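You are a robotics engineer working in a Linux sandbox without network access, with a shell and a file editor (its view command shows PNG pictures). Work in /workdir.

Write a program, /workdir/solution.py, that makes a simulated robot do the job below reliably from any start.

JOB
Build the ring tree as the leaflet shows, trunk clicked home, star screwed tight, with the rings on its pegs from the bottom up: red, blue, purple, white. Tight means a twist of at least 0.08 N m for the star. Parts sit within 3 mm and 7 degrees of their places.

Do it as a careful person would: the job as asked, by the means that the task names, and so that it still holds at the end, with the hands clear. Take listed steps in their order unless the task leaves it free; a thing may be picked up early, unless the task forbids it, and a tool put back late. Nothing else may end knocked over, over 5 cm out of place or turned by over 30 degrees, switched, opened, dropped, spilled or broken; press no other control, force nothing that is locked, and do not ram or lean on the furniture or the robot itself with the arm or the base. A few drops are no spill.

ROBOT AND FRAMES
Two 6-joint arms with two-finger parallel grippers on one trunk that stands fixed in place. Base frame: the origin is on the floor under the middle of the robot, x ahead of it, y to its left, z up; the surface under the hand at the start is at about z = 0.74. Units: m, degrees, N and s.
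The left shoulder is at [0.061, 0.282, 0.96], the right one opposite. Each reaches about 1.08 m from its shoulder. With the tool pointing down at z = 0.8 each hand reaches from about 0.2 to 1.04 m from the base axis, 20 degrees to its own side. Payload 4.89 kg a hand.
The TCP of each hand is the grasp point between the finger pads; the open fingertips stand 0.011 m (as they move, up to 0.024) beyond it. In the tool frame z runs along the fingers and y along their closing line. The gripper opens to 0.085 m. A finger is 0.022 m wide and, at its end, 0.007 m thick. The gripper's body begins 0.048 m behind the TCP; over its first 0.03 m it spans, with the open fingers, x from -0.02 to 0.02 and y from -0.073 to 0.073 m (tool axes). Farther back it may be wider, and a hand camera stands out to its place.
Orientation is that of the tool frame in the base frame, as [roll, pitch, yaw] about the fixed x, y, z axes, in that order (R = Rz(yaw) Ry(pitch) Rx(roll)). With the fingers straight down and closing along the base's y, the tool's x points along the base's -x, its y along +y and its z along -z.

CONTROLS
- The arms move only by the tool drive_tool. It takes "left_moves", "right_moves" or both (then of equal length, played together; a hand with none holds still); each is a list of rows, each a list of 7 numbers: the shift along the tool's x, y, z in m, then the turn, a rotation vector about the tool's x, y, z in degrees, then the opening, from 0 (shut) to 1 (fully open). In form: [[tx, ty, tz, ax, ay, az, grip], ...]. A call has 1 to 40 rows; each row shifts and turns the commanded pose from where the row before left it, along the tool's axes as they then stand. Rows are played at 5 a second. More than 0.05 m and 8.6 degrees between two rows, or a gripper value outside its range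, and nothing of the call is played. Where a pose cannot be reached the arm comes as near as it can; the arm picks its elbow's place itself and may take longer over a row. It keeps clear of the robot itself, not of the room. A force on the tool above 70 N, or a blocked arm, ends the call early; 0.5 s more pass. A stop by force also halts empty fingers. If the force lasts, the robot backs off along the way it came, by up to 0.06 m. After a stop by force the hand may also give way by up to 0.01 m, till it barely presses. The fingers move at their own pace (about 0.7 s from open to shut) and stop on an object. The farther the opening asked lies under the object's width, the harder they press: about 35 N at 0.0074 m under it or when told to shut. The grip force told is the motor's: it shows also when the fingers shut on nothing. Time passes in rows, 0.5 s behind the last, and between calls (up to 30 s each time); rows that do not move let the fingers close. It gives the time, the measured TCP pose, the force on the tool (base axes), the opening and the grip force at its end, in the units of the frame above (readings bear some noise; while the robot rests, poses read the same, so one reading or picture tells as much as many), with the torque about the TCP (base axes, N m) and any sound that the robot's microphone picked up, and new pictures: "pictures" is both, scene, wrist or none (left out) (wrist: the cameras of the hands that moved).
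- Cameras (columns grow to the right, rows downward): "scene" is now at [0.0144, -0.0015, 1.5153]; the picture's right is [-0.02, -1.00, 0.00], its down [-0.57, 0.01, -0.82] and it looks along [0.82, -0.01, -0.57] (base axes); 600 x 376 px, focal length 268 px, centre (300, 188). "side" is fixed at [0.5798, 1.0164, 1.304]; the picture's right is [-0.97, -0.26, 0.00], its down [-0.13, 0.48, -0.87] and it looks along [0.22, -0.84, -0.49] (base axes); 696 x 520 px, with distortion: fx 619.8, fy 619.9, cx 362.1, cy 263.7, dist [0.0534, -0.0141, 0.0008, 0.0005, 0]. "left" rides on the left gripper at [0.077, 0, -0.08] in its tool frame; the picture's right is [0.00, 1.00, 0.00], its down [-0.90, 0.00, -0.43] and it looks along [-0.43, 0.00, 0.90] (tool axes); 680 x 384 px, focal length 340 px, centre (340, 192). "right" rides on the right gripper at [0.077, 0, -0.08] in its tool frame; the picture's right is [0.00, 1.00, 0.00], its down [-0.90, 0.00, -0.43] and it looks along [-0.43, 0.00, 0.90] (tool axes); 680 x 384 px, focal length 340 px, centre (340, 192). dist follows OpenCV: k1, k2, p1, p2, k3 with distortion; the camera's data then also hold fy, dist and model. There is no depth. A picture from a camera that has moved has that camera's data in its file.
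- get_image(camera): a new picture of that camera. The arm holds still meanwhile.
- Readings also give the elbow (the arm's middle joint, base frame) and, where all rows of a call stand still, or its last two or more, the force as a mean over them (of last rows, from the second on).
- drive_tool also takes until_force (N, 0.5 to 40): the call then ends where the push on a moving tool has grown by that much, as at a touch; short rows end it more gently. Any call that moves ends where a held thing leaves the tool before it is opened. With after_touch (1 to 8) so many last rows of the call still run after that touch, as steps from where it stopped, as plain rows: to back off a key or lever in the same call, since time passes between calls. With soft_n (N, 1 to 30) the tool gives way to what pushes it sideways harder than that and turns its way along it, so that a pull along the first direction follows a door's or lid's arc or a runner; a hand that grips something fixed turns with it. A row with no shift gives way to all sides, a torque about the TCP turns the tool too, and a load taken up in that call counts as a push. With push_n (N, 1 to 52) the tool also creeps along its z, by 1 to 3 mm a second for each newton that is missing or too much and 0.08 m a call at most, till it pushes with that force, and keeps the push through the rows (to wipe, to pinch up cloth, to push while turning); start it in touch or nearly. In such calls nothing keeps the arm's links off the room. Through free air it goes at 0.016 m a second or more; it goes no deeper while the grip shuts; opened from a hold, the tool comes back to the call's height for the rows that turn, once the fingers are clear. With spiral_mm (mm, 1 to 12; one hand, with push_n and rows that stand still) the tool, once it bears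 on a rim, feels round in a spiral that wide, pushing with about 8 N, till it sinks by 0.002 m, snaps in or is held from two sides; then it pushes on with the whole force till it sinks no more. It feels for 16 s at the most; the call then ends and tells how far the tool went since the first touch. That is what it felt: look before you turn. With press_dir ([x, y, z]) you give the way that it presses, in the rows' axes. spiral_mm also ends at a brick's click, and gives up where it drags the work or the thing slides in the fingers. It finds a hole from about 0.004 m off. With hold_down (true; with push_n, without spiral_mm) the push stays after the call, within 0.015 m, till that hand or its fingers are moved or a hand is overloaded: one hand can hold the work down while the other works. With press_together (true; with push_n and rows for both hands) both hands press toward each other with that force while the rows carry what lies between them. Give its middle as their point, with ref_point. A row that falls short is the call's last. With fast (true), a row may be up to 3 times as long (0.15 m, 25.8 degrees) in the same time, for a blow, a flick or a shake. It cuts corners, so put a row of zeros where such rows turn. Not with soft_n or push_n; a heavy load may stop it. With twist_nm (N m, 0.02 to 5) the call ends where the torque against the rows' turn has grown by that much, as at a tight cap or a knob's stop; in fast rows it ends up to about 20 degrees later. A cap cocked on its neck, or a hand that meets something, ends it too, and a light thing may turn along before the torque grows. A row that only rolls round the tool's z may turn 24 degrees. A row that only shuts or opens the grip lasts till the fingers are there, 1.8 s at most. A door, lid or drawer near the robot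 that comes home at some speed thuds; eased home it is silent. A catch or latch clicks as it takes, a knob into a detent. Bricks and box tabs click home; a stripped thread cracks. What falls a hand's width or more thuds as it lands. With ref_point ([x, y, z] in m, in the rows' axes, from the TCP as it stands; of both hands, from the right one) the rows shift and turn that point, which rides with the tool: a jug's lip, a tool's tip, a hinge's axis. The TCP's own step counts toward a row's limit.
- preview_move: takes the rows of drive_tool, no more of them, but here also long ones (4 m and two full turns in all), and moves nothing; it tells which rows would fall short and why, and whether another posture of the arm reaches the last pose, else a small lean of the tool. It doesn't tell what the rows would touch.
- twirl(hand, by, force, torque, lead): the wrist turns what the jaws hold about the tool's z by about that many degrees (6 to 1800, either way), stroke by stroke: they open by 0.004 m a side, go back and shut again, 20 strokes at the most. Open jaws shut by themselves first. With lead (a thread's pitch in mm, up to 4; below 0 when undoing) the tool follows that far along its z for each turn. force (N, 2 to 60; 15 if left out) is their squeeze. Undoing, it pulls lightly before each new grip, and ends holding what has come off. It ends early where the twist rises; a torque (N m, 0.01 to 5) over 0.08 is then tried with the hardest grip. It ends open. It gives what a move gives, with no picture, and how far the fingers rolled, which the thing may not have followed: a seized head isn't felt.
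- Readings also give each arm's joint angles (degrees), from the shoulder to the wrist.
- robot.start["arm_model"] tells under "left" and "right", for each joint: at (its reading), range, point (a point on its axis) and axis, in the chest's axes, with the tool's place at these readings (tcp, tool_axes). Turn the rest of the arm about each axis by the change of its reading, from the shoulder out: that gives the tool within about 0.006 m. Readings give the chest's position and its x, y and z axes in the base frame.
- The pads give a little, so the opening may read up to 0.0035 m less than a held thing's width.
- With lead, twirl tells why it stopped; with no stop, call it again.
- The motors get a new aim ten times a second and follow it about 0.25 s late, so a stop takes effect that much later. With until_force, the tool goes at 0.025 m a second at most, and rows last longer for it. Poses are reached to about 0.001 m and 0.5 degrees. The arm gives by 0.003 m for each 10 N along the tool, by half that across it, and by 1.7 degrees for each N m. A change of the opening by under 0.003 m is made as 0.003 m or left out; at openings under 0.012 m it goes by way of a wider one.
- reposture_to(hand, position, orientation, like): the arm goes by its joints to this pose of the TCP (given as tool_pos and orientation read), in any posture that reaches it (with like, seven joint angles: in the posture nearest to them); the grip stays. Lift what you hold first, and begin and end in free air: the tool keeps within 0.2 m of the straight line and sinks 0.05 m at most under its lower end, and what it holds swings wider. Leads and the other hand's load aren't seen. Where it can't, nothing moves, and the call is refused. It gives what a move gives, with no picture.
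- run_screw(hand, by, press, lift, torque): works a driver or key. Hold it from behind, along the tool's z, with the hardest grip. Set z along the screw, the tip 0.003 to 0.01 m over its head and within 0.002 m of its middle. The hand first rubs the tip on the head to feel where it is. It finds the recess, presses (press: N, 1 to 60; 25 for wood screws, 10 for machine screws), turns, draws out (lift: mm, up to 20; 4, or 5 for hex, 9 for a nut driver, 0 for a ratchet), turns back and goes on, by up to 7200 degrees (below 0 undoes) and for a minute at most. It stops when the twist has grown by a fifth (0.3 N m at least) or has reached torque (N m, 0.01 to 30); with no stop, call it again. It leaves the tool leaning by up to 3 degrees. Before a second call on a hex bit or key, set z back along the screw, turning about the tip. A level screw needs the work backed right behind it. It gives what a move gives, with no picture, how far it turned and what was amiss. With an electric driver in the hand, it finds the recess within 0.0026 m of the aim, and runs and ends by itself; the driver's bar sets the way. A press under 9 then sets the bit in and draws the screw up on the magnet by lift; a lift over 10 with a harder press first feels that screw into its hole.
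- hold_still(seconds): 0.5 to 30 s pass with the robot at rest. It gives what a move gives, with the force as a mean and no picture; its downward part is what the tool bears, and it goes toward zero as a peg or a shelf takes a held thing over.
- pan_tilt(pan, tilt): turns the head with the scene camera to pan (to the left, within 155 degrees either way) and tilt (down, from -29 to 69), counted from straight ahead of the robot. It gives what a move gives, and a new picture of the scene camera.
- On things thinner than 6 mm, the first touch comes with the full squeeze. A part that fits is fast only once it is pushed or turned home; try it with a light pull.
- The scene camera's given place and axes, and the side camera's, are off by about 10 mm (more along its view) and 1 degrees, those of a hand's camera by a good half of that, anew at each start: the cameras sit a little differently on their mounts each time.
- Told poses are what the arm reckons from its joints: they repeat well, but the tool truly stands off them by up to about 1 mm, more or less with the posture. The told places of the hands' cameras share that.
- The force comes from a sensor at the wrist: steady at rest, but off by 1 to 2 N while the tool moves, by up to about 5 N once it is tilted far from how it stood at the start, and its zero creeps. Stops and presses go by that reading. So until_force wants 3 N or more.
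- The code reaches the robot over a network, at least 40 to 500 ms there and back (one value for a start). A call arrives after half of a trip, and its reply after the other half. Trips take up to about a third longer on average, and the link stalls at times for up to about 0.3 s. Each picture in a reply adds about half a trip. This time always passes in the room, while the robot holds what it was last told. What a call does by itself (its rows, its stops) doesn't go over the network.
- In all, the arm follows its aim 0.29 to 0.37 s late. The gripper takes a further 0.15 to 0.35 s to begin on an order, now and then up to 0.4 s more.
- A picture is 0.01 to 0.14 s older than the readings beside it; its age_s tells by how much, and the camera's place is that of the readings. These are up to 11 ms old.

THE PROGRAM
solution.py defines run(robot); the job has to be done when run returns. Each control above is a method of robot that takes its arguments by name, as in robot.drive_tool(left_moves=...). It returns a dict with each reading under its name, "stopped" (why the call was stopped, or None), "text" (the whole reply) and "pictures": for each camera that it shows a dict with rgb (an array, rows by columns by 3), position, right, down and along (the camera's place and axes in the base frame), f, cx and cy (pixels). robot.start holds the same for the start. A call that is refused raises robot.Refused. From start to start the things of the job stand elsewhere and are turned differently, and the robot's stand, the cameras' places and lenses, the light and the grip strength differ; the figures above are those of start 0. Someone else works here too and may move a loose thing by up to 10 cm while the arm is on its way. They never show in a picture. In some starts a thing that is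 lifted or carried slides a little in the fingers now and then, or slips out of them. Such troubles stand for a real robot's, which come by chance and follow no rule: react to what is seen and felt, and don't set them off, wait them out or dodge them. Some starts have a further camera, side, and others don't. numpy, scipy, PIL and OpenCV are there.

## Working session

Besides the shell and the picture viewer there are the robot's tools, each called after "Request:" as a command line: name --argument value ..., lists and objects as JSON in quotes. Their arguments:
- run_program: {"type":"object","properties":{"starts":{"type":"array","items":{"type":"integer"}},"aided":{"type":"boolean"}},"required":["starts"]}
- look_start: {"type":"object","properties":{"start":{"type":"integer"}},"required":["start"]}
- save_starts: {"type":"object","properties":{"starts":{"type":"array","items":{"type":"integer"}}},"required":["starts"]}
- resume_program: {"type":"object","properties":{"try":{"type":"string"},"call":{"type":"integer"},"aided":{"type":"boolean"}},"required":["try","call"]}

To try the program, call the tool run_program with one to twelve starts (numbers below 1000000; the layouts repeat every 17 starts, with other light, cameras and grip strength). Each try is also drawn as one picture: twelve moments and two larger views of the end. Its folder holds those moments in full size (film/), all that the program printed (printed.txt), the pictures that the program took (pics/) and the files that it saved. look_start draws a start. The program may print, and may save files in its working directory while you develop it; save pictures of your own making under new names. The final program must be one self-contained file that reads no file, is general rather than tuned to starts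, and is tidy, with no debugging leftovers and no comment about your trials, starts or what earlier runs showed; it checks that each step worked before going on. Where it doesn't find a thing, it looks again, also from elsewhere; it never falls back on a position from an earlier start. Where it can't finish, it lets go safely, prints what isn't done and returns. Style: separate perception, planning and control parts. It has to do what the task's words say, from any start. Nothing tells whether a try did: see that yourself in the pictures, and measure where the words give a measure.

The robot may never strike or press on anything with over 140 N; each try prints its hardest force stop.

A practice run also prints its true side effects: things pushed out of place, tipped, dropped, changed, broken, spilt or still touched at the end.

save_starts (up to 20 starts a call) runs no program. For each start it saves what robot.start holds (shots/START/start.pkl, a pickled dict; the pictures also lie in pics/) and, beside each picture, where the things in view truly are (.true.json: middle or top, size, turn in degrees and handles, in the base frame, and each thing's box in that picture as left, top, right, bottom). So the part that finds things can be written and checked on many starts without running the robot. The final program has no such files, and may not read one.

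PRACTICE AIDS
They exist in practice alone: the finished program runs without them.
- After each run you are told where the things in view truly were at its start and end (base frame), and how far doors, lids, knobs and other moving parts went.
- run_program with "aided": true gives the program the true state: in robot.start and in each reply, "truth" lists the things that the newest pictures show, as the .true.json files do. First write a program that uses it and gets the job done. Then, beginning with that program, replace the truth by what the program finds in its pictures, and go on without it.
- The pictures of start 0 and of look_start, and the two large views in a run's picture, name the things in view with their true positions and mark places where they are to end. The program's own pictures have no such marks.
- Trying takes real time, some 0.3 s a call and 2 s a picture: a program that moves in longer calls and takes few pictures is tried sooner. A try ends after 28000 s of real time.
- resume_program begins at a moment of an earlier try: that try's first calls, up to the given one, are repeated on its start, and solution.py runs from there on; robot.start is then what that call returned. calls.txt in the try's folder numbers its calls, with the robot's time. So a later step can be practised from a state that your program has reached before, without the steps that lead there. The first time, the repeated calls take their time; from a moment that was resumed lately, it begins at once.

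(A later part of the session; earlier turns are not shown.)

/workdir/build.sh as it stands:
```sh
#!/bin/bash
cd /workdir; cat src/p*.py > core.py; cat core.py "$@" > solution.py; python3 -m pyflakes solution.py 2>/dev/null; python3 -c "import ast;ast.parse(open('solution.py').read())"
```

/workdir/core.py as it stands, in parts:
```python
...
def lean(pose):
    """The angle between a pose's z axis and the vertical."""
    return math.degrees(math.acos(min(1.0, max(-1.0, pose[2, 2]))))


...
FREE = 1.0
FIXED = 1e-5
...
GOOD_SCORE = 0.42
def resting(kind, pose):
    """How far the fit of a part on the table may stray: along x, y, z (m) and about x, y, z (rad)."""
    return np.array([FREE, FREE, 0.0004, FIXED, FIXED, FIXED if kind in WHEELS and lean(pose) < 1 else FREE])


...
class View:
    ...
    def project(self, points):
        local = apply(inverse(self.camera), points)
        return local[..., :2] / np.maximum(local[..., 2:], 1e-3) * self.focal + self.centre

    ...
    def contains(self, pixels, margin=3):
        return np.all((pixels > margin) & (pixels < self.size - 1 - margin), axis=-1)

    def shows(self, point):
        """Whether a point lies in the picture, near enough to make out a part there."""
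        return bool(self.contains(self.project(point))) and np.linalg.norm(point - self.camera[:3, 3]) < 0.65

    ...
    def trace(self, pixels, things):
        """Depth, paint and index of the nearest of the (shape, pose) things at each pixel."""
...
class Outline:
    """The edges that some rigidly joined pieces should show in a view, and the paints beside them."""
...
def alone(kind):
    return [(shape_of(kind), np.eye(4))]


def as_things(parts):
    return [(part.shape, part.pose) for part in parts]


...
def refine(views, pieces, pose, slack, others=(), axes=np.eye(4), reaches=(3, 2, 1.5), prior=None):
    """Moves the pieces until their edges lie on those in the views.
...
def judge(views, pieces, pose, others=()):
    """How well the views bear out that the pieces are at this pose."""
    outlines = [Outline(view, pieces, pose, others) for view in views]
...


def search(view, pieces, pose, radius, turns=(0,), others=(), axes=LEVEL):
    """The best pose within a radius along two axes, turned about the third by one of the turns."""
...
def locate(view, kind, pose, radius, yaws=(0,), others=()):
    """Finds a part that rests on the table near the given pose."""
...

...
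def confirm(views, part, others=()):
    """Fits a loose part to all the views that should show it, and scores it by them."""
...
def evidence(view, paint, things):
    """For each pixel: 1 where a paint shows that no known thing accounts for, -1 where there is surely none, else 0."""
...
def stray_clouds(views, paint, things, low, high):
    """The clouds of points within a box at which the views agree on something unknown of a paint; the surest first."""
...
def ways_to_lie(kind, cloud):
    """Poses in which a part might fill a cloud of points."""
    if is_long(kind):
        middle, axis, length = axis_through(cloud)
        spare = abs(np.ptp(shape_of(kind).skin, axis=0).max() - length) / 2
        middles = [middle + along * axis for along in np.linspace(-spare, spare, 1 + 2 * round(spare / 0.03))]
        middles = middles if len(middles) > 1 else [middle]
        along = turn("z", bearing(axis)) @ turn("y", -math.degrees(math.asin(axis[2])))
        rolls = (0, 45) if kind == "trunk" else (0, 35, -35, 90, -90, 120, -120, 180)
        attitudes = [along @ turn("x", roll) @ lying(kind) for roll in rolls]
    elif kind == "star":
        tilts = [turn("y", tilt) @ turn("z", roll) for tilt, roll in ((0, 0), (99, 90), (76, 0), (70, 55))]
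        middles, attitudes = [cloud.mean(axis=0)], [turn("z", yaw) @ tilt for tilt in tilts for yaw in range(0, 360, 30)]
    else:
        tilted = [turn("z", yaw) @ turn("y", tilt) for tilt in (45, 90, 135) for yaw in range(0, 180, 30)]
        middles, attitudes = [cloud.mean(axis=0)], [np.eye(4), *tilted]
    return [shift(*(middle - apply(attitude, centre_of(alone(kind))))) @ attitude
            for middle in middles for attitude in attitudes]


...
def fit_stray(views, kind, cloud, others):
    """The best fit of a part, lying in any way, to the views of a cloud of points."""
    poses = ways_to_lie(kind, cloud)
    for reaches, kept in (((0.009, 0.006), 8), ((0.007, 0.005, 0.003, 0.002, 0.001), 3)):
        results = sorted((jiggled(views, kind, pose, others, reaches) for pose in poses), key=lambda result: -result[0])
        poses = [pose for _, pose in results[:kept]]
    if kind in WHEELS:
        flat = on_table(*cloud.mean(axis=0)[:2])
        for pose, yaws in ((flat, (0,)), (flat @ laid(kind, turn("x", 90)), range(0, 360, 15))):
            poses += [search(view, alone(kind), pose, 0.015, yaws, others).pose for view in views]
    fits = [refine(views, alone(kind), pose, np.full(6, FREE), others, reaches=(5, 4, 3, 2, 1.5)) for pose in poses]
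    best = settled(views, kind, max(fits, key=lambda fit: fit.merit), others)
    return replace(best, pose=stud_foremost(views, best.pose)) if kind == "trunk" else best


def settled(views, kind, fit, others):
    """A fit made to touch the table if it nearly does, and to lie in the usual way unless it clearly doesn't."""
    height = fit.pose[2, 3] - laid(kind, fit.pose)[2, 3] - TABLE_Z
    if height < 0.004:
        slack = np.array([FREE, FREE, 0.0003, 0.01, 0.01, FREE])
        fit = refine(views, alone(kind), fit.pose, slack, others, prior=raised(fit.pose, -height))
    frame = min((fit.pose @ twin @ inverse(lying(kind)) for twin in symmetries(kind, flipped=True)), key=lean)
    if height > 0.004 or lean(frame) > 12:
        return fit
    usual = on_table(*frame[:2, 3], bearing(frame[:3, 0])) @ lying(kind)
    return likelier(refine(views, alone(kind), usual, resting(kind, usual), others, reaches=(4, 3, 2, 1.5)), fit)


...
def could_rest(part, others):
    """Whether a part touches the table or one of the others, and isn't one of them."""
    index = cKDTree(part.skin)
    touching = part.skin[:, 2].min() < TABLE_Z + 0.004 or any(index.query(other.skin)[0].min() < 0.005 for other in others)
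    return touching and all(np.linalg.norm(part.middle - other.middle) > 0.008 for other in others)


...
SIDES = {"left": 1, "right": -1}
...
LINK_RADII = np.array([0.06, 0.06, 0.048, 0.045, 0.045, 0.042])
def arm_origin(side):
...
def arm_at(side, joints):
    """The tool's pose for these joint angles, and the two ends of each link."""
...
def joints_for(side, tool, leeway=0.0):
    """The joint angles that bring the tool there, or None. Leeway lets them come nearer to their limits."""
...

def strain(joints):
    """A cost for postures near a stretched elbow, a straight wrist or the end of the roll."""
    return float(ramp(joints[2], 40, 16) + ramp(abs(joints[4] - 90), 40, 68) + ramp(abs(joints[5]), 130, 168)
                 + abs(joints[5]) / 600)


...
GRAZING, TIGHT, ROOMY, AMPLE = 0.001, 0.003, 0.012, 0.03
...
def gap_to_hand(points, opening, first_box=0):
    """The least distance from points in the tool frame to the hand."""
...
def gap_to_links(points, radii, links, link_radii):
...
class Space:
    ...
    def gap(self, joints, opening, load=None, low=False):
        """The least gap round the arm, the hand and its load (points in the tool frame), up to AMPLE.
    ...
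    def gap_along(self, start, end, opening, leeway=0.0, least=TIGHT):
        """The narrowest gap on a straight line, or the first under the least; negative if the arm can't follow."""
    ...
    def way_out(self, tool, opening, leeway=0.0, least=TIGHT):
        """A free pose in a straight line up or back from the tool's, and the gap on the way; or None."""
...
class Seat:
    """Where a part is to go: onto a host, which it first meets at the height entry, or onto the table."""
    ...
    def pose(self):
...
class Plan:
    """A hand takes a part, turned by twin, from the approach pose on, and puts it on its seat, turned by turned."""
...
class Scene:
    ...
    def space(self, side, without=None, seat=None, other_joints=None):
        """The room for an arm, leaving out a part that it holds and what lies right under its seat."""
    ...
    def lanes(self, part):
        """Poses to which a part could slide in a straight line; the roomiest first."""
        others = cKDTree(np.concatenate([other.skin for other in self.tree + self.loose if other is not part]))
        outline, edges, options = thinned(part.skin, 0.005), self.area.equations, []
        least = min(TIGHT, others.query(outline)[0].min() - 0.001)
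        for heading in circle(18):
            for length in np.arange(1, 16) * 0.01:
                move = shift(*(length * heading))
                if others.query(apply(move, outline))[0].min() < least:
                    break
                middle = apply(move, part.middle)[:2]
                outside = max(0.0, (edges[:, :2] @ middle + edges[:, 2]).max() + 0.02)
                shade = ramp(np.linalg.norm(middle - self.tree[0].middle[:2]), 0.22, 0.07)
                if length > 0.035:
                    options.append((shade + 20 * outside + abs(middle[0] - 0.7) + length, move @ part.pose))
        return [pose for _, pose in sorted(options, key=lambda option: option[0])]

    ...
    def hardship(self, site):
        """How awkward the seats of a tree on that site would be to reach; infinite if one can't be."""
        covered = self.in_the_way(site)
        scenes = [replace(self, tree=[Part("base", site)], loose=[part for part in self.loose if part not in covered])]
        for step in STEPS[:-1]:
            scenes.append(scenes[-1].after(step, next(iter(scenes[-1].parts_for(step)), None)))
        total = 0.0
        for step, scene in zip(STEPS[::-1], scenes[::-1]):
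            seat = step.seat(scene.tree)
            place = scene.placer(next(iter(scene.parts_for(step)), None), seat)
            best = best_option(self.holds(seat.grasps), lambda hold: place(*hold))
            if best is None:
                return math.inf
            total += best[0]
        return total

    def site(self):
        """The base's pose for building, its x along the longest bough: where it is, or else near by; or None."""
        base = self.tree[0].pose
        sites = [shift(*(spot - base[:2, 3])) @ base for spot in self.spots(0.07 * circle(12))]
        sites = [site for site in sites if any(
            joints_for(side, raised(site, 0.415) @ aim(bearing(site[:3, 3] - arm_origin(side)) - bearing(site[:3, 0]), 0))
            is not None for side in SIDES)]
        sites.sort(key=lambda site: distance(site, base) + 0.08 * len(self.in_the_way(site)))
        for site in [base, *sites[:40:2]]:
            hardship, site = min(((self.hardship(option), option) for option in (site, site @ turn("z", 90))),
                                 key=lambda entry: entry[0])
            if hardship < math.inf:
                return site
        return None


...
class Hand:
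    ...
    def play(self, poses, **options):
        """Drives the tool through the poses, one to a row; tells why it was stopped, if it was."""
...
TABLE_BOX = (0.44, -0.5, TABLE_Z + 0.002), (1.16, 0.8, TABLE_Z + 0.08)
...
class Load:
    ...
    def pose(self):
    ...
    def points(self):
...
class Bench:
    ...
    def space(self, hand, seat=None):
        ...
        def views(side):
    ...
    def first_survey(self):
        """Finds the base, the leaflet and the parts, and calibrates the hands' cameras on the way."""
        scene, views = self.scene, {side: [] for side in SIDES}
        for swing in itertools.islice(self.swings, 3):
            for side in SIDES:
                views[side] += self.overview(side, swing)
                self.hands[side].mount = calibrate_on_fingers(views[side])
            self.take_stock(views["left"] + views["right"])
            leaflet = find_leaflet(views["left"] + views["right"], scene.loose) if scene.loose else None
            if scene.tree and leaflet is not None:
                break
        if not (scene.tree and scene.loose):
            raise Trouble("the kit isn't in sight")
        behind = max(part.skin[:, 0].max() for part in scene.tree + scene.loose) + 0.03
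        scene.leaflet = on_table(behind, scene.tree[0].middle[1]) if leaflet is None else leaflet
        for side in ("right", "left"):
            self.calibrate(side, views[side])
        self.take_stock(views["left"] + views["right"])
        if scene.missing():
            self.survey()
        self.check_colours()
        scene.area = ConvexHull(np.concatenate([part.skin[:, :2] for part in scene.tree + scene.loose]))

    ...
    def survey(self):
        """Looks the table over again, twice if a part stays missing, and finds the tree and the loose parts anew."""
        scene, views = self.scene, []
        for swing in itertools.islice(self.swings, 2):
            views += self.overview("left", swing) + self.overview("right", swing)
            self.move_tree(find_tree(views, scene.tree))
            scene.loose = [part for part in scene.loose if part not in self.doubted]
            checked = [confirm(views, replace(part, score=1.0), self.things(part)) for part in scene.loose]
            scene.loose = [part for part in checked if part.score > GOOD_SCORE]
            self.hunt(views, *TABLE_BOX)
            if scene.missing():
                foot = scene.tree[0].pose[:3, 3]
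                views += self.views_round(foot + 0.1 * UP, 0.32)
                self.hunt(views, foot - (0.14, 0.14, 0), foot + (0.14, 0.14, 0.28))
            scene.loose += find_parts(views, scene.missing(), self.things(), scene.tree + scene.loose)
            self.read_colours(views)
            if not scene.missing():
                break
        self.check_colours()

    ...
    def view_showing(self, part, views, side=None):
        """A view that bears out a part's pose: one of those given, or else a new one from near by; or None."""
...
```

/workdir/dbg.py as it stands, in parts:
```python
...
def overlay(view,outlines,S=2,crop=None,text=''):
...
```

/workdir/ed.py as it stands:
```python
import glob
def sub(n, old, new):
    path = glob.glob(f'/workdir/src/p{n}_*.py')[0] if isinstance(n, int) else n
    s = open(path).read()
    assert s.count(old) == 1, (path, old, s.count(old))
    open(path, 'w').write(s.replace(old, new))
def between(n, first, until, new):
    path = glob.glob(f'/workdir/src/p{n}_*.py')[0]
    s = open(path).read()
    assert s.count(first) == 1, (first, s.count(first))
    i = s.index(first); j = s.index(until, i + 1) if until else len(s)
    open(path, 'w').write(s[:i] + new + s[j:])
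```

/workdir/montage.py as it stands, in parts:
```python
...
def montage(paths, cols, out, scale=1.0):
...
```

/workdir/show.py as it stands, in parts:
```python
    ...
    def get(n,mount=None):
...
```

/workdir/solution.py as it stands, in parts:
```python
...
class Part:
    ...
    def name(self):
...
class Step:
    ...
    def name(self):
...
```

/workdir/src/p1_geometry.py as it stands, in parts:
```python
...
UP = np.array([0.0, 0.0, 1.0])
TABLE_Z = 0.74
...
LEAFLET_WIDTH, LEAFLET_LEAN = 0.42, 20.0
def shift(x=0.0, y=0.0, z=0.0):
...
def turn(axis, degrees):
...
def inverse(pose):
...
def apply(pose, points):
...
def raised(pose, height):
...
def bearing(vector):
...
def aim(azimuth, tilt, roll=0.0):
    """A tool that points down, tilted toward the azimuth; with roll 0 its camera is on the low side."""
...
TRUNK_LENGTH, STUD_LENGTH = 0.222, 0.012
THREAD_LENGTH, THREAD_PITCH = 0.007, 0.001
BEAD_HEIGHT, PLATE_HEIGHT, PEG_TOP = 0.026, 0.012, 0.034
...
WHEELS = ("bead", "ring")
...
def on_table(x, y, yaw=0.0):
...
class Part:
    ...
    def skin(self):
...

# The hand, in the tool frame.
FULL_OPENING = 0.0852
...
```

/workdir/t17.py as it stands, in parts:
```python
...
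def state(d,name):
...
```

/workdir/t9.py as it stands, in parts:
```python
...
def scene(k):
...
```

View /workdir/v/a.png

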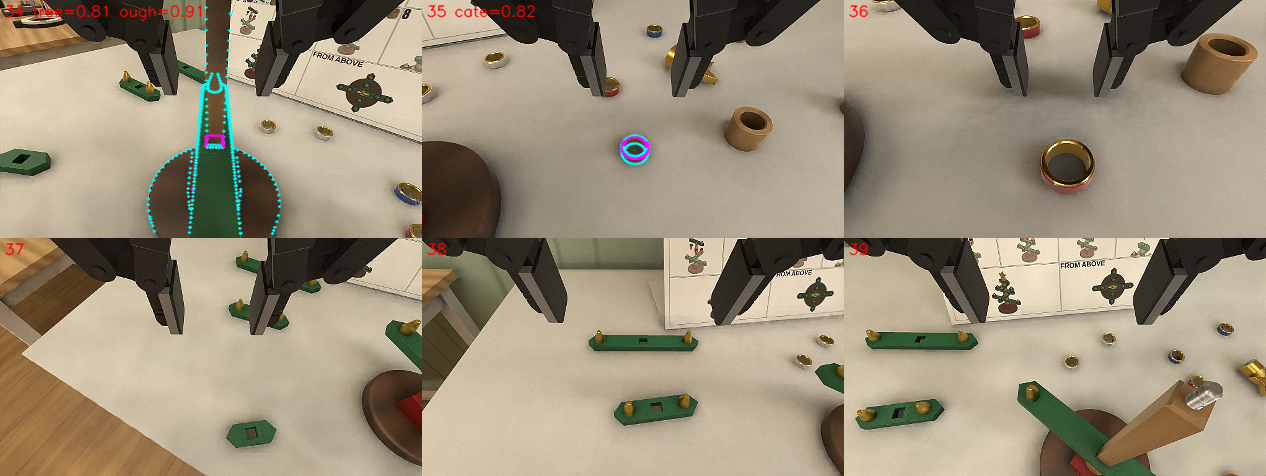

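```bash
cd /workdir && cat > t28.py <<'E'
from t17 import *
d='runs/027_start38'; get,F,N=views(d); sc,s=state(d,'s116')
base=sc.tree[0].pose; pieces=[(p.shape,inverse(base)@p.pose) for p in sc.tree]
new=[f for f in F if f[0]=='follow_tree' and f[1][-1][0]==40][0][4]
for n in range(34,45):
    v=get(n); a,b=judge([v],pieces,base),judge([v],pieces,new)
    side='left' if n<41 else 'right'; j=joints_for(side,v.tool,20)
    print(n,'old %.2f/%.2f new %.2f/%.2f edges %d'%(a.score,a.snug,b.score,b.snug,a.edges),v.tool[:3,3],'gap %.3f'%sc.space(side).gap(j,v.opening),j.round())
print([(p.kind,p.middle,bearing(p.pose[:3,0])) for p in sc.tree])
E
python3 t28.py; sed -n 110,126p runs/027_start38/calls.txt | cut -c1-200
```

```text
34 old 0.82/0.86 new -0.04/0.03 edges 169 [0.702 0.159 0.914] gap 0.017 [ 20.  31.  92. 136. 115.  63.]
35 old 0.45/0.53 new 0.00/0.00 edges 40 [0.746 0.003 0.838] gap 0.030 [ 22.  46.  77. 137.  92.   7.]
36 old 0.03/0.11 new 0.00/0.00 edges 20 [0.746 0.005 0.769] gap 0.004 [ 22.  51.  78. 144.  92.   7.]
37 old 0.06/0.07 new 0.80/0.70 edges 147 [0.575 0.446 0.978] gap 0.030 [-17.   4. 112. 120.  91.  12.]
38 old 0.02/0.05 new 0.53/0.46 edges 55 [0.74  0.497 0.952] gap 0.030 [-20.  23.  97. 135.  85. -19.]
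39 old 0.15/0.14 new 0.70/0.64 edges 197 [0.78  0.237 0.975] gap 0.030 [  4.  33.  74. 112.  91.   4.]
40 old 0.08/0.07 new 0.93/0.84 edges 210 [0.558 0.238 0.978] gap 0.030 [  6.   6. 110. 120.  91.   5.]
41 old 0.10/0.10 new 0.89/0.74 edges 194 [ 0.565 -0.034  0.987] gap 0.030 [ 25.  19.  92. 115.  90.  -4.]
42 old 0.12/0.06 new 0.69/0.43 edges 197 [ 0.753 -0.061  0.96 ] gap 0.030 [ 16.  34.  77. 128.  87. -13.]
43 old 0.00/0.00 new 0.00/0.00 edges 0 [ 0.731 -0.24   0.958] gap 0.030 [  4.  24.  94. 134.  92.   5.]
44 old 0.27/0.11 new 0.55/0.72 edges 53 [ 0.55  -0.24   0.988] gap 0.030 [  6.   4. 110. 118.  91.   6.]
[('base', array([0.723, 0.181, 0.765]), 45.83265066033338), ('trunk', array([0.723, 0.181, 0.875]), 45.83265066033338), ('bead', array([0.723, 0.181, 0.803]), 45.83265066033338), ('longest bough', array([0.723, 0.181, 0.833]), 45.816877384155234)]
110 315.2 s drive_tool
111 315.5 s get_image
112 320.9 s drive_tool
113 321.2 s get_image
114 325.9 s drive_tool
115 326.1 s get_image
116 328.7 s drive_tool
117 333.5 s drive_tool
118 333.8 s get_image
119 336.4 s drive_tool
120 336.6 s get_image
121 339.8 s drive_tool
122 340.1 s get_image
123 344.0 s drive_tool
124 344.2 s get_image
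125 347.6 s drive_tool
126 351.7 s drive_tool
```

```bash
cd /workdir && python3 - <<'E'
import re,glob
import numpy as np
for r in sorted(glob.glob('runs/018*')+glob.glob('runs/019*')+glob.glob('runs/020*')+glob.glob('runs/027*')):
    last=''
    for l in open(r+'/log.txt'):
        if 'PICK' in l or 'TROUBLE' in l: last=(last[-70:]+' | '+re.sub(r'\s+',' ',l)[:70])
        m=re.search(r'follow_tree .* n (\d+) d\(mm\)=\[(.*?)\] r=\[(.*?)\]',l)
        if m and int(m[1])>=30:
            d=np.array(m[2].split(),float); a=np.array(m[3].split(),float)
            if np.linalg.norm(d)>2.6 or abs(a[2])>1.6: print(r[5:],l[:7],d,a[2],last[-130:])
E
cat > t29.py <<'E'
from t17 import *
d='runs/027_start38'; get,F,N=views(d); sc,s=state(d,'s116')
v=get(36); j=joints_for('left',v.tool,20); tool,links=arm_at('left',j); P=sc.tree[-1].skin
print(links.round(3)); print('links',[gap_to_links(P,0,links[k:k+1],LINK_RADII[k:k+1]) for k in range(6)])
L=apply(inverse(tool),P); print(L[np.argsort(np.linalg.norm(L[:,:2],axis=1))[:3]], gap_to_hand(L,0.041))
E
python3 t29.py
```

```text
020_start27  340.1  [-1.2 -0.4  2.4] -0.1 ongest bough [0.713 0.447] left tilt 28 cam low at [-0.03 |  309.2 PICK red ring [0.857 0.037] right tilt 28 cam low at [-0.005 0.
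020_start30 1329.6  [3.2 1.6 0.3] -4.0 tar [0.786 0.097] right tilt 51 cam high at [-0. 0.015 0. | 1057.8 PICK star [0.7 0.041] left tilt 0 cam low at [0. 0. 0.055] cost
027_start34  163.6  [-0.5  2.5  0.6] 0.0 ar [0.99 0.035] left tilt 124 cam low at [-0. 0.015 0.01  |  129.6 PICK trunk [ 0.662 -0.12 ] right tilt 45 cam low at [-0.02 -0. 
027_start34  448.1  [ 0.6 -2.7 -1.8] -1.0 ead [0.908 0.078] right tilt 40 cam low at [-0.008 0. 0.0 |  411.4 PICK longest bough [0.746 0.472] left tilt 28 cam low at [-0.03
027_start34  564.9  [-1.5  2.5  1.7] 0.0 ed ring [0.832 0.015] left tilt 28 cam low at [-0.005 0.  |  539.8 PICK red ring [ 0.844 -0.059] right tilt 15 cam low at [-0.004 
027_start36 1753.6  [ 2.1 -1.4  0.1] -4.2 tar [0.706 0.004] right tilt 61 cam high at [-0. 0.016 0. | 1458.9 PICK star [0.705 0.003] left tilt 0 cam low at [0. 0. 0.055] co
027_start38  360.4  [-2.3  8.1  0.3] 4.9  315.2 PICK red ring [0.749 0.002] left tilt 15 cam low at [-0.004 0.  |  325.9 TROUBLE the red ring isn't between the fingers 
[[[0.008 0.292 0.96 ]
  [0.315 0.167 1.227]]

 [[0.306 0.147 1.227]
  [0.374 0.314 1.227]]

 [[0.367 0.295 1.227]
  [0.647 0.181 0.977]]

 [[0.658 0.209 0.977]
  [0.596 0.057 0.977]]

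 [[0.569 0.068 0.969]
  [0.686 0.021 1.003]]

 [[0.678 0.023 1.032]
  [0.713 0.013 0.896]]]
links [np.float64(0.03), np.float64(0.03), np.float64(0.03), np.float64(0.03), np.float64(0.03), np.float64(0.03)]
[[ 0.088  0.063 -0.084]
 [ 0.086  0.068 -0.084]
 [ 0.089  0.063 -0.081]] 0.03
```

```bash
cd /workdir && cat > t29.py <<'E'
from t17 import *
d='runs/027_start38'; get,F,N=views(d); sc,s=state(d,'s116')
base=sc.tree[0].pose; pieces=[(p.shape,inverse(base)@p.pose) for p in sc.tree]
new=[f for f in F if f[0]=='follow_tree' and f[1][-1][0]==40][0][4]
out=[overlay(get(n),[Outline(get(n),pieces,base),Outline(get(n),pieces,new)],1) for n in (35,36)]
montage(out,2,'v/a.png')
for n in (35,36):
    j=joints_for('left',get(n).tool,20); tool,links=arm_at('left',j); P=sc.tree[1].skin
    import core; core.AMPLE=1
    print([round(gap_to_links(P,0,links[k:k+1],LINK_RADII[k:k+1]),4) for k in range(6)])
E
python3 t29.py; ls runs/027_start38/film; ls runs/027_start38 | grep -v -E "^(v|s)[0-9]"
```

```text
[np.float64(0.4482), np.float64(0.4208), np.float64(0.046), np.float64(0.0439), np.float64(0.1319), np.float64(0.1172)]
[np.float64(0.4098), np.float64(0.3807), np.float64(0.0187), np.float64(0.0169), np.float64(0.1097), np.float64(0.1134)]
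00_0s.png
01_49s.png
02_120s.png
03_196s.png
04_287s.png
05_411s.png
06_578s.png
07_806s.png
08_1051s.png
09_1296s.png
10_1518s.png
11_1707s.png
calls.txt
film
film.png
fits.pkl
log.txt
pics
printed.txt
solution.py
```

View /workdir/v/a.png

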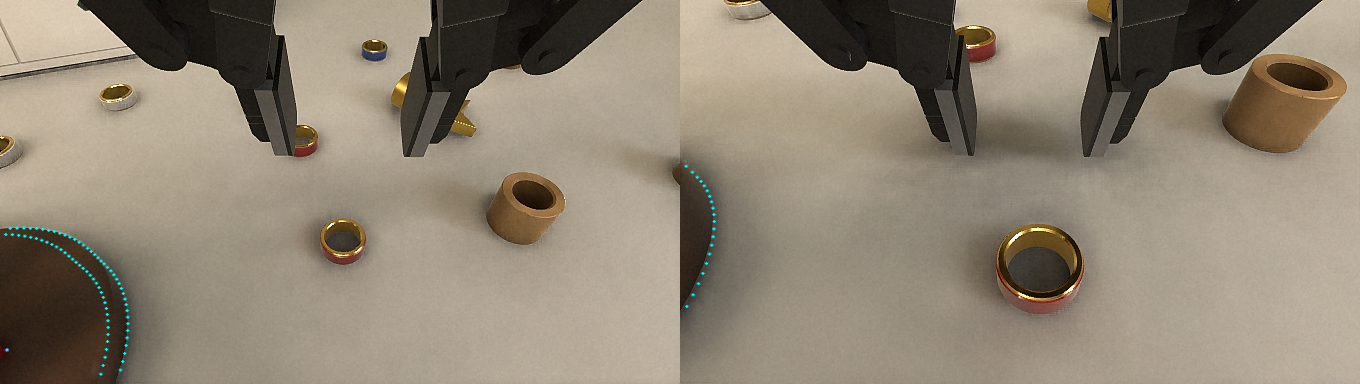

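```bash
cd /workdir && cat > t30.py <<'E'
from t17 import *
d='runs/027_start38'; get,F,N=views(d); import glob
later=sorted(int(f.split('/s')[-1][:-4]) for f in glob.glob(d+'/s[0-9]*.pkl') if int(f.split('/s')[-1][:-4])>120)[0]
sc,s=state(d,'s%03d'%later); spot=np.array([.7,.016,.749])
things=as_things([p for p in sc.tree+sc.loose if np.linalg.norm(p.middle-spot)>.02]+[Part('leaflet',sc.leaflet@turn('y',LEAFLET_LEAN))])
V=[get(n) for n in range(37,48)]
C=stray_clouds(V[:-3],'gold',things,*TABLE_BOX); print([(len(c),c.mean(0),np.ptp(c,axis=0)) for c in C])
c=C[0]; C=stray_clouds(V,'gold',things,np.maximum(c.min(0)-.015,(0,-1,TABLE_Z+.002)),c.max(0)+.015); print([(len(c),c.mean(0),np.ptp(c,axis=0)) for c in C])
for v in V[-3:]:
    f=locate(v,'ring',on_table(.7,.016),.015,(0,),things); print(f.score,f.snug,f.pose[:3,3])
    print([ (evidence(v,'gold',things)[tuple(v.project(spot).round().astype(int)[::-1])]) for v in V if v.contains(v.project(spot))])
E
python3 t30.py
```

```text
[(39, array([0.7  , 0.016, 0.749]), array([0.024, 0.02 , 0.016])), (291, array([0.599, 0.791, 0.75 ]), array([0.112, 0.016, 0.012])), (141, array([0.48 , 0.032, 0.748]), array([0.028, 0.032, 0.012])), (73, array([0.493, 0.278, 0.748]), array([0.012, 0.032, 0.012])), (34, array([0.495, 0.372, 0.748]), array([0.004, 0.028, 0.012])), (22, array([0.896, 0.791, 0.749]), array([0.024, 0.012, 0.012]))]
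[(27, array([0.701, 0.015, 0.748]), array([0.02, 0.02, 0.02]))]
0.7886280580000444 0.614604687287654 [0.698 0.015 0.74 ]
[np.int8(1), np.int8(1), np.int8(-1), np.int8(1), np.int8(-1), np.int8(1), np.int8(-1)]
0.777835499156605 0.6077946106725817 [0.698 0.015 0.74 ]
[np.int8(1), np.int8(1), np.int8(-1), np.int8(1), np.int8(-1), np.int8(1), np.int8(-1)]
0.8737909105088976 0.681417462217876 [0.698 0.015 0.74 ]
[np.int8(1), np.int8(1), np.int8(-1), np.int8(1), np.int8(-1), np.int8(1), np.int8(-1)]
```

```bash
cd /workdir && cat >> t30.py <<'E'
import core
r0=core.refine
def r(*a,**k):
    f=r0(*a,**k); print('refine',a[2][:3,3],round(lean(a[2])),'->',f.pose[:3,3],round(lean(f.pose)),'%.2f %.2f'%(f.score,f.snug)); return f
core.refine=r
f=fit_stray(V[-3:],'ring',C[0],things); print(f.score,f.snug)
E
python3 t30.py | tail -14
```

```text
0.8737909105088976 0.681417462217876 [0.698 0.015 0.74 ]
[np.int8(1), np.int8(1), np.int8(-1), np.int8(1), np.int8(-1), np.int8(1), np.int8(-1)]
refine [0.697 0.015 0.742] 5 -> [0.698 0.015 0.741] 3 0.80 0.65
refine [0.698 0.012 0.754] 149 -> [0.697 0.011 0.753] 154 0.33 0.29
refine [0.695 0.015 0.747] 37 -> [0.694 0.014 0.745] 40 0.49 0.38
refine [0.698 0.015 0.74 ] 0 -> [0.699 0.013 0.744] 37 0.28 0.32
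refine [0.699 0.015 0.74 ] 0 -> [0.7   0.013 0.742] 35 0.30 0.40
refine [0.698 0.014 0.74 ] 0 -> [0.698 0.013 0.746] 41 0.22 0.28
refine [0.701 0.015 0.752] 90 -> [0.691 0.021 0.756] 64 0.05 0.24
refine [0.701 0.015 0.752] 90 -> [0.702 0.014 0.749] 87 0.37 0.34
refine [0.7   0.013 0.752] 90 -> [0.701 0.012 0.749] 82 0.40 0.33
refine [0.698 0.015 0.741] 3 -> [0.696 0.021 0.741] 3 -0.06 0.15
refine [0.696 0.021 0.74 ] 0 -> [0.696 0.018 0.74 ] 0 0.02 0.21
0.019075247799945034 0.20868366393162677
```

```bash
cd /workdir && python3 - <<'E'
from ed import *
sub(2,"FIXED if kind in WHEELS and lean(pose) < 1 else FREE])","FIXED if kind in WHEELS and abs(pose[2, 2]) > 0.9 else FREE])")
sub(2,'''    fits = [refine(views, alone(kind), pose, np.full(6, FREE), others, reaches=(5, 4, 3, 2, 1.5)) for pose in poses]
''','''    slack = np.array([FREE] * 5 + [FIXED if kind in WHEELS else FREE])
    fits = [refine(views, alone(kind), pose, slack, others, pose, (5, 4, 3, 2, 1.5)) for pose in poses]
''')
sub(2,"        slack = np.array([FREE, FREE, 0.0003, 0.01, 0.01, FREE])\n","        slack = np.maximum(resting(kind, fit.pose), (0, 0, 0, 0.01, 0.01, 0))\n")
E
./build.sh; python3 t30.py | tail -12; (python3 t19.py 027_start36 027_start34 027_start38 027_start41 027_start46 021_start35 > v/o1.txt & python3 t19.py 021_start39 021_start37 > v/o2.txt; wait; cat v/o1.txt v/o2.txt | cut -c1-130)
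```

```text
refine [0.697 0.015 0.742] 5 -> [0.698 0.015 0.741] 3 0.81 0.65
refine [0.698 0.012 0.754] 149 -> [0.699 0.01  0.751] 147 0.52 0.42
refine [0.695 0.015 0.747] 37 -> [0.695 0.014 0.744] 40 0.53 0.43
refine [0.698 0.015 0.74 ] 0 -> [0.698 0.015 0.741] 3 0.80 0.66
refine [0.699 0.015 0.74 ] 0 -> [0.698 0.015 0.741] 2 0.81 0.65
refine [0.698 0.014 0.74 ] 0 -> [0.698 0.015 0.741] 3 0.80 0.66
refine [0.701 0.015 0.752] 90 -> [0.702 0.013 0.749] 86 0.38 0.32
refine [0.701 0.015 0.752] 90 -> [0.703 0.013 0.748] 93 0.29 0.32
refine [0.7   0.013 0.752] 90 -> [0.702 0.011 0.748] 89 0.33 0.37
refine [0.698 0.015 0.741] 3 -> [0.698 0.015 0.741] 3 0.80 0.66
refine [0.698 0.015 0.74 ] 0 -> [0.698 0.015 0.74 ] 0 0.81 0.63
0.8140324581371119 0.6320080438330293
Still running in the background as job /tmp/bash_jobs.1000/dab5a04fbacf (pid 9850).
```

```bash
cd /workdir && python3 - <<'E'
from ed import *
sub(6,'''            checked = [confirm(views, replace(part, score=1.0), self.things(part)) for part in scene.loose]
            scene.loose = [part for part in checked if part.score > GOOD_SCORE]
''','''            scene.loose = [confirm(views, replace(part, score=1.0), self.things(part)) for part in scene.loose]
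            scene.loose = [part for part in scene.loose if part.score > GOOD_SCORE or self.view_showing(part, [])]
''')
E
cat v/o1.txt v/o2.txt | cut -c1-130
```

```text
36 68 ring was 1 gone 1 0.65/0.60 lean 0 None t10
36 71 ring was 1 gone 1 0.75/0.63 lean 0 None t10
36 90 ring was 0 gone 1 0.63/0.60 lean 0 None t9
36 93 ring was 1 gone 1 0.74/0.66 lean 0 None t10
36 96 ring was 0 gone 0 0.18/0.21 None None t9
34 33 bead was 1 gone 1 0.82/0.68 lean 89 None t8
34 36 ring was 0 gone 0 0.12/0.36 None None t9
34 39 ring was 0 gone 0 0.01/0.44 None None t12
34 86 long bo was 1 gone 1 0.89/0.83 lean 0 None t9
34 111 ring was 1 gone 1 0.76/0.70 lean 0 None t8
38 45 ring was 0 gone 1 0.81/0.63 lean 0 None t8
38 48 ring was 0 gone 0 0.12/0.31 None None t9
38 79 long bo was 1 gone 1 0.87/0.82 lean 0 None t9
38 167 star was 1 gone 1 0.86/0.67 lean 99 None t10
41 98 ring was 1 gone 1 0.73/0.49 lean 0 None t11
41 131 ring was 1 gone 1 0.76/0.46 lean 0 None t9
46 100 bead was 1 gone 1 0.77/0.68 lean 0 None t9
35 37 longest was 0 gone 1 0.84/0.79 lean 0 ([1, -1, -1], 0) t8
35 40 longest was 0 gone 1 0.87/0.81 lean 0 ([1, -1, -1], 0) t7
35 46 longest was 1 gone 1 0.86/0.79 lean 0 ([1, -1, -1], 0) t9
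35 71 ring was 0 gone 1 0.78/0.61 lean 0 ([0, -1, 0], 0) t9
35 74 ring was 0 gone 0 0.28/0.21 None None t9
35 100 bead was 1 gone 1 0.73/0.58 lean 89 ([0, -1, 0], 90) t7
35 113 bead was 1 gone 1 0.81/0.61 lean 0 ([0, -1, -1], 0) t9
35 131 long bo was 1 gone 1 0.88/0.81 lean 0 ([0, -1, -1], 0) t9
35 186 medium  was 1 gone 1 0.86/0.79 lean 0 ([1, -1, -1], 0) t8
35 212 bead was 0 gone 0 0.11/0.15 None None t8
35 215 ring was 1 gone 1 0.49/0.60 lean 92 ([0, -1, 1], 90) t11
35 283 bead was 0 gone 0 0.15/0.08 None None t13
35 331 bead was 0 gone 0 0.10/0.09 None None t12
35 385 bead was 0 gone 0 0.23/0.14 None None t18
35 394 bead was 0 gone 0 0.26/0.13 None None t15
35 431 ring was 0 gone 0 0.06/0.39 None None t11
35 446 ring was 0 gone 0 0.24/0.47 None None t16
35 472 bead was 0 gone 0 0.28/0.19 None None t18
35 506 ring was 0 gone 0 0.15/0.32 None None t10
35 569 bead was 0 gone 0 0.24/0.06 None None t9
35 598 bead was 0 gone 0 0.19/0.19 None None t16
35 681 ring was 0 gone 0 0.16/0.36 None None t10
39 35 longest was 1 gone 2 0.97/0.82 0.72/0.62 lean 115 ([1, 1, 0], 119) t15
39 38 short b was 0 gone 1 0.78/0.63 lean 0 ([0, 0, 0], 0) t6
39 41 short b was 1 gone 1 0.76/0.62 lean 0 ([0, 1, 0], 0) t7
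39 56 longest was 0 gone 1 0.76/0.70 lean 0 ([1, 1, -1], 0) t7
39 59 longest was 0 gone 1 0.80/0.72 lean 0 ([1, 2, -1], 0) t9
39 65 longest was 0 gone 1 0.78/0.70 lean 0 ([1, 2, 0], 0) t11
39 102 bead was 1 gone 1 0.74/0.64 lean 90 ([1, 1, 0], 90) t8
39 120 long bo was 0 gone 1 0.83/0.56 lean 7 ([0, 0, 0], 7) t8
39 123 long bo was 0 gone 1 0.83/0.57 lean 8 ([0, 0, 0], 7) t5
39 129 long bo was 1 gone 1 0.87/0.65 lean 8 ([0, 1, 0], 7) t7
39 165 bead was 1 gone 1 0.92/0.71 lean 90 ([1, 1, 0], 90) t8
39 187 medium  was 0 gone 2 0.75/0.65 0.59/0.50 lean 90 ([1, 1, 0], 90) t10
39 190 medium  was 1 gone 2 0.24/0.20 0.73/0.59 lean 0 ([1, 1, 0], 0) t12
39 196 short b was 0 gone 0 0.27/0.22 None None t11
39 211 medium  was 0 gone 1 0.73/0.67 lean 0 ([1, 1, 0], 0) t6
39 214 medium  was 0 gone 1 0.74/0.67 lean 0 ([1, 1, 0], 0) t6
39 220 medium  was 0 gone 0 0.12/0.07 None None t12
39 223 medium  was 0 gone 0 0.13/0.07 None None t16
39 246 ring was 1 gone 1 0.58/0.55 lean 0 None t10
39 271 bead was 1 gone 1 0.81/0.64 lean 0 ([1, 1, 0], 180) t10
39 289 short b was 1 gone 1 0.82/0.66 lean 0 ([1, 0, 0], 0) t6
39 311 ring was 1 gone 1 0.72/0.39 lean 0 ([0, 0, 0], 180) t8
39 329 ring was 0 gone 0 0.19/0.33 None None t7
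39 332 ring was 0 gone 0 0.08/0.19 None None t10
39 346 ring was 0 gone 0 0.01/0.29 None None t9
39 359 ring was 0 gone 0 0.13/0.22 None None t8
39 362 ring was 0 gone 0 0.07/0.27 None None t8
39 376 ring was 0 gone 0 0.13/0.15 None None t8
39 379 ring was 0 gone 0 0.04/0.22 None None t7
39 393 ring was 0 gone 0 0.18/0.28 None None t9
39 396 ring was 0 gone 0 0.09/0.34 None None t10
39 426 ring was 0 gone 0 0.10/0.17 None None t7
39 429 ring was 0 gone 0 0.04/0.32 None None t8
39 445 ring was 0 gone 0 0.11/0.32 None None t8
39 475 ring was 0 gone 0 0.11/0.14 None None t9
39 525 ring was 0 gone 0 0.08/0.08 None None t10
39 527 ring was 0 gone 0 0.13/0.27 None None t7
39 540 ring was 0 gone 0 0.08/0.36 None None t10
39 543 ring was 0 gone 1 0.57/0.35 lean 0 ([1, 0, 0], 0) t10
39 593 ring was 0 gone 0 0.01/0.25 None None t10
39 606 ring was 0 gone 0 0.03/0.19 None None t8
37 22 trunk was 1 gone 1 0.73/0.69 0.33/0.19 lean 90 None t10
37 25 bead was 1 gone 1 0.79/0.59 lean 0 ([-2, 1, 0], 0) t9
37 28 ring was 1 gone 1 0.71/0.58 lean 0 ([-119, 29, 0], 0) t11
37 53 trunk was 1 gone 1 0.78/0.76 lean 90 None t5
37 56 ring was 1 gone 1 0.72/0.55 lean 0 ([-119, 29, 0], 0) t9
37 82 longest was 0 gone 0 0.88/0.69 lean 6 ([-1, 0, -1], 7) t5
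37 85 longest was 0 gone 0 0.91/0.71 lean 7 ([-1, 1, 0], 7) t5
37 99 longest was 0 gone 0 0.87/0.70 lean 6 ([-1, 1, -1], 7) t7
37 102 longest was 0 gone 0 0.90/0.71 lean 7 ([-1, 1, 0], 7) t9
37 108 longest was 0 gone 0 0.05/0.03 None None t12
37 128 longest was 0 gone 0 0.12/0.07 None None t10
37 148 longest was 0 gone 0 0.11/0.08 None None t10
37 185 longest was 0 gone 0 0.07/0.05 None None t11
37 188 longest was 0 gone 0 0.09/0.04 None None t12
37 205 ring was 0 gone 0 0.36/0.26 None None t6
37 208 ring was 0 gone 0 0.38/0.20 None None t6
37 231 longest was 0 gone 0 0.05/0.04 None None t10
37 248 ring was 0 gone 0 0.36/0.27 None None t7
37 251 ring was 0 gone 0 0.35/0.21 None None t8
37 257 longest was 0 gone 0 0.09/0.06 None None t10
37 260 ring was 1 gone 1 0.80/0.62 lean 0 ([-1, 1, 0], 0) t8
37 280 longest was 0 gone 0 0.04/0.04 None None t13
37 317 longest was 0 gone 0 0.08/0.05 None None t13
```

```bash
cd /workdir && ./build.sh && awk 'length>120{print FILENAME":"FNR": "$0}' src/*.py; python3 -m pyflakes solution.py 2>&1 | head; python3 - <<'E'
import ast,re,collections
src=open('solution.py').read(); t=ast.parse(src)
names=collections.Counter(re.findall(r'[A-Za-z_]\w*',src))
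for n in ast.walk(t):
    if isinstance(n,(ast.FunctionDef,ast.ClassDef)) and names[n.name]<2 and not n.name.startswith('__'): print('unused def',n.name)
    if isinstance(n,ast.Name) and isinstance(n.ctx,ast.Store) and names[n.id]<2: print('unused',n.id)
    if isinstance(n,ast.FunctionDef):
        used={x.id for x in ast.walk(n) if isinstance(x,ast.Name) and isinstance(x.ctx,ast.Load)}
        for x in ast.walk(n):
            if isinstance(x,ast.Name) and isinstance(x.ctx,ast.Store) and x.id not in used and x.id!='_': print('local unused',n.name,x.id)
        for a in n.args.args:
            if a.arg not in used and a.arg!='self': print('arg unused',n.name,a.arg)
    if isinstance(n,(ast.Import,ast.ImportFrom)):
        for a in n.names:
            if names[(a.asname or a.name)]<2: print('import',a.name)
E
```

```text
src/p2_perception.py:445:         if view.shows(axis[0]) and view.contains(pixels).all() and view.trace(pixels.reshape(-1, 2), hiding)[2].max() < 0:
src/p2_perception.py:598:     return [grid[(labels == label) & (2 * votes >= votes[labels == label].max())] for label in 1 + np.argsort(-weights)[:6]]
src/p2_perception.py:623:         middles, attitudes = [cloud.mean(axis=0)], [turn("z", yaw) @ tilt for tilt in tilts for yaw in range(0, 360, 30)]
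src/p2_perception.py:697:     touching = part.skin[:, 2].min() < TABLE_Z + 0.004 or any(index.query(other.skin)[0].min() < 0.005 for other in others)
src/p4_grasps.py:280:         points = np.concatenate([part.skin for part in self.tree + self.loose if part is not without] + [np.zeros((0, 3))])
src/p4_grasps.py:321:         return [(grasp.cost + 0.15 * self.failures[side, grasp] ** 3, (side, grasp)) for grasp in grasps for side in SIDES]
src/p4_grasps.py:349:         others = cKDTree(np.concatenate([other.skin[:, :2] for other in tree + self.tree + self.loose if other is not part]))
src/p4_grasps.py:431:                 if space.gap_along(tool, end, grasp.opening, least=GRAZING) >= GRAZING and space.way_out(end, grasp.opening):
src/p4_grasps.py:437:         return best and Plan(part, Seat(part.kind, best[3]), best[0], *best[1], np.eye(4), best[2], np.eye(4), drags=True)
src/p4_grasps.py:496:             joints_for(side, raised(site, 0.415) @ aim(bearing(site[:3, 3] - arm_origin(side)) - bearing(site[:3, 0]), 0))
src/p5_control.py:104:         return bool(self.play([between(self.pose, goal, mark / length) for mark in marks], until_force=force, **options))
src/p5_control.py:119:         return self.play([shift(*centre) @ turn("z", -angle) @ shift(*-centre) @ self.pose for angle in angles], **options)
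python3.13: No module named pyflakes
unused def run
unused THREAD_PITCH
```

```bash
cd /workdir && python3 - <<'E'
from ed import *
sub(1,"THREAD_LENGTH, THREAD_PITCH = 0.007, 0.001","THREAD_LENGTH = 0.007")
sub(1,'''# The hand, in the tool frame.''','''def skins(parts, without=None):
    """The points on the surfaces of some parts."""
    return np.concatenate([np.zeros((0, 3))] + [part.skin for part in parts if part is not without])


# The hand, in the tool frame.''')
sub(2,'''        if view.shows(axis[0]) and view.contains(pixels).all() and view.trace(pixels.reshape(-1, 2), hiding)[2].max() < 0:
''','''        in_view = view.shows(axis[0]) and view.contains(pixels).all()
        if in_view and view.trace(pixels.reshape(-1, 2), hiding)[2].max() < 0:
''')
sub(2,'''    return [grid[(labels == label) & (2 * votes >= votes[labels == label].max())] for label in 1 + np.argsort(-weights)[:6]]
''','''    regions = (labels == label for label in 1 + np.argsort(-weights)[:6])
    return [grid[region & (2 * votes >= votes[region].max())] for region in regions]
''')
sub(2,'''        middles, attitudes = [cloud.mean(axis=0)], [turn("z", yaw) @ tilt for tilt in tilts for yaw in range(0, 360, 30)]
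''','''        attitudes = [turn("z", yaw) @ tilt for tilt in tilts for yaw in range(0, 360, 30)]
''')
sub(2,'''        middles, attitudes = [cloud.mean(axis=0)], [np.eye(4), *tilted]
''','''        attitudes = [np.eye(4), *tilted]
''')
sub(2,'''    """Poses in which a part might fill a cloud of points."""
''','''    """Poses in which a part might fill a cloud of points."""
    middles = [cloud.mean(axis=0)]
''')
sub(2,'''    index = cKDTree(part.skin)
    touching = part.skin[:, 2].min() < TABLE_Z + 0.004 or any(index.query(other.skin)[0].min() < 0.005 for other in others)
''','''    touching = part.skin[:, 2].min() < TABLE_Z + 0.004 or cKDTree(skins(others)).query(part.skin)[0].min() < 0.005
''')
sub(4,'''        points = np.concatenate([part.skin for part in self.tree + self.loose if part is not without] + [np.zeros((0, 3))])
''','''        points = skins(self.tree + self.loose, without)
''')
sub(4,'''        return [(grasp.cost + 0.15 * self.failures[side, grasp] ** 3, (side, grasp)) for grasp in grasps for side in SIDES]
''','''        return [(grasp.cost + 0.15 * self.failures[side, grasp] ** 3, (side, grasp))
                for grasp in grasps for side in SIDES]
''')
sub(4,'''cKDTree(np.concatenate([other.skin[:, :2] for other in tree + self.tree + self.loose if other is not part]))''','''cKDTree(skins(tree + self.tree + self.loose, part)[:, :2])''')
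sub(4,'''cKDTree(np.concatenate([other.skin for other in self.tree + self.loose if other is not part]))''','''cKDTree(skins(self.tree + self.loose, part))''')
sub(4,'''                if space.gap_along(tool, end, grasp.opening, least=GRAZING) >= GRAZING and space.way_out(end, grasp.opening):
''','''                gap = space.gap_along(tool, end, grasp.opening, least=GRAZING)
                if gap >= GRAZING and space.way_out(end, grasp.opening):
''')
sub(4,'''        return best and Plan(part, Seat(part.kind, best[3]), best[0], *best[1], np.eye(4), best[2], np.eye(4), drags=True)
''','''        if best is None:
            return None
        cost, hold, approach, pose = best
        return Plan(part, Seat(part.kind, pose), cost, *hold, np.eye(4), approach, np.eye(4), drags=True)
''')
sub(4,'''        sites = [site for site in sites if any(
            joints_for(side, raised(site, 0.415) @ aim(bearing(site[:3, 3] - arm_origin(side)) - bearing(site[:3, 0]), 0))
            is not None for side in SIDES)]
''','''        sites = [site for site in sites if any(reaches_over(side, site[:3, 3] + 0.415 * UP) for side in SIDES)]
''')
sub(3,'''def strain(joints):''','''def reaches_over(side, point):
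    """Whether the tool gets to a point with its fingers straight down."""
    return joints_for(side, shift(*point) @ aim(bearing(point - arm_origin(side)), 0)) is not None


def strain(joints):''')
sub(5,'''        return bool(self.play([between(self.pose, goal, mark / length) for mark in marks], until_force=force, **options))
''','''        poses = [between(self.pose, goal, mark / length) for mark in marks]
        return bool(self.play(poses, until_force=force, **options))
''')
sub(5,'''        return self.play([shift(*centre) @ turn("z", -angle) @ shift(*-centre) @ self.pose for angle in angles], **options)
''','''        poses = [shift(*centre) @ turn("z", -angle) @ shift(*-centre) @ self.pose for angle in angles]
        return self.play(poses, **options)
''')
sub(6,"max(part.skin[:, 0].max() for part in scene.tree + scene.loose) + 0.03","skins(scene.tree + scene.loose)[:, 0].max() + 0.03")
sub(6,"ConvexHull(np.concatenate([part.skin[:, :2] for part in scene.tree + scene.loose]))","ConvexHull(skins(scene.tree + scene.loose)[:, :2])")
E
awk 'length>120{print FILENAME":"FNR": "$0}' src/*.py; ./build.sh dev_log.py; python3 - <<'E'
from t17 import *
import glob
for r in ('027_start41','027_start46'):
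    sc,_=state('runs/'+r,sorted(glob.glob(f'runs/{r}/s[0-9]*.pkl'))[0].split('/')[-1][:-4]); t=time.time(); print(sc.site()[:3,3],time.time()-t)
E
```

```text
[ 0.755 -0.052  0.741] 6.061669111251831
[0.806 0.158 0.74 ] 4.833849668502808
```

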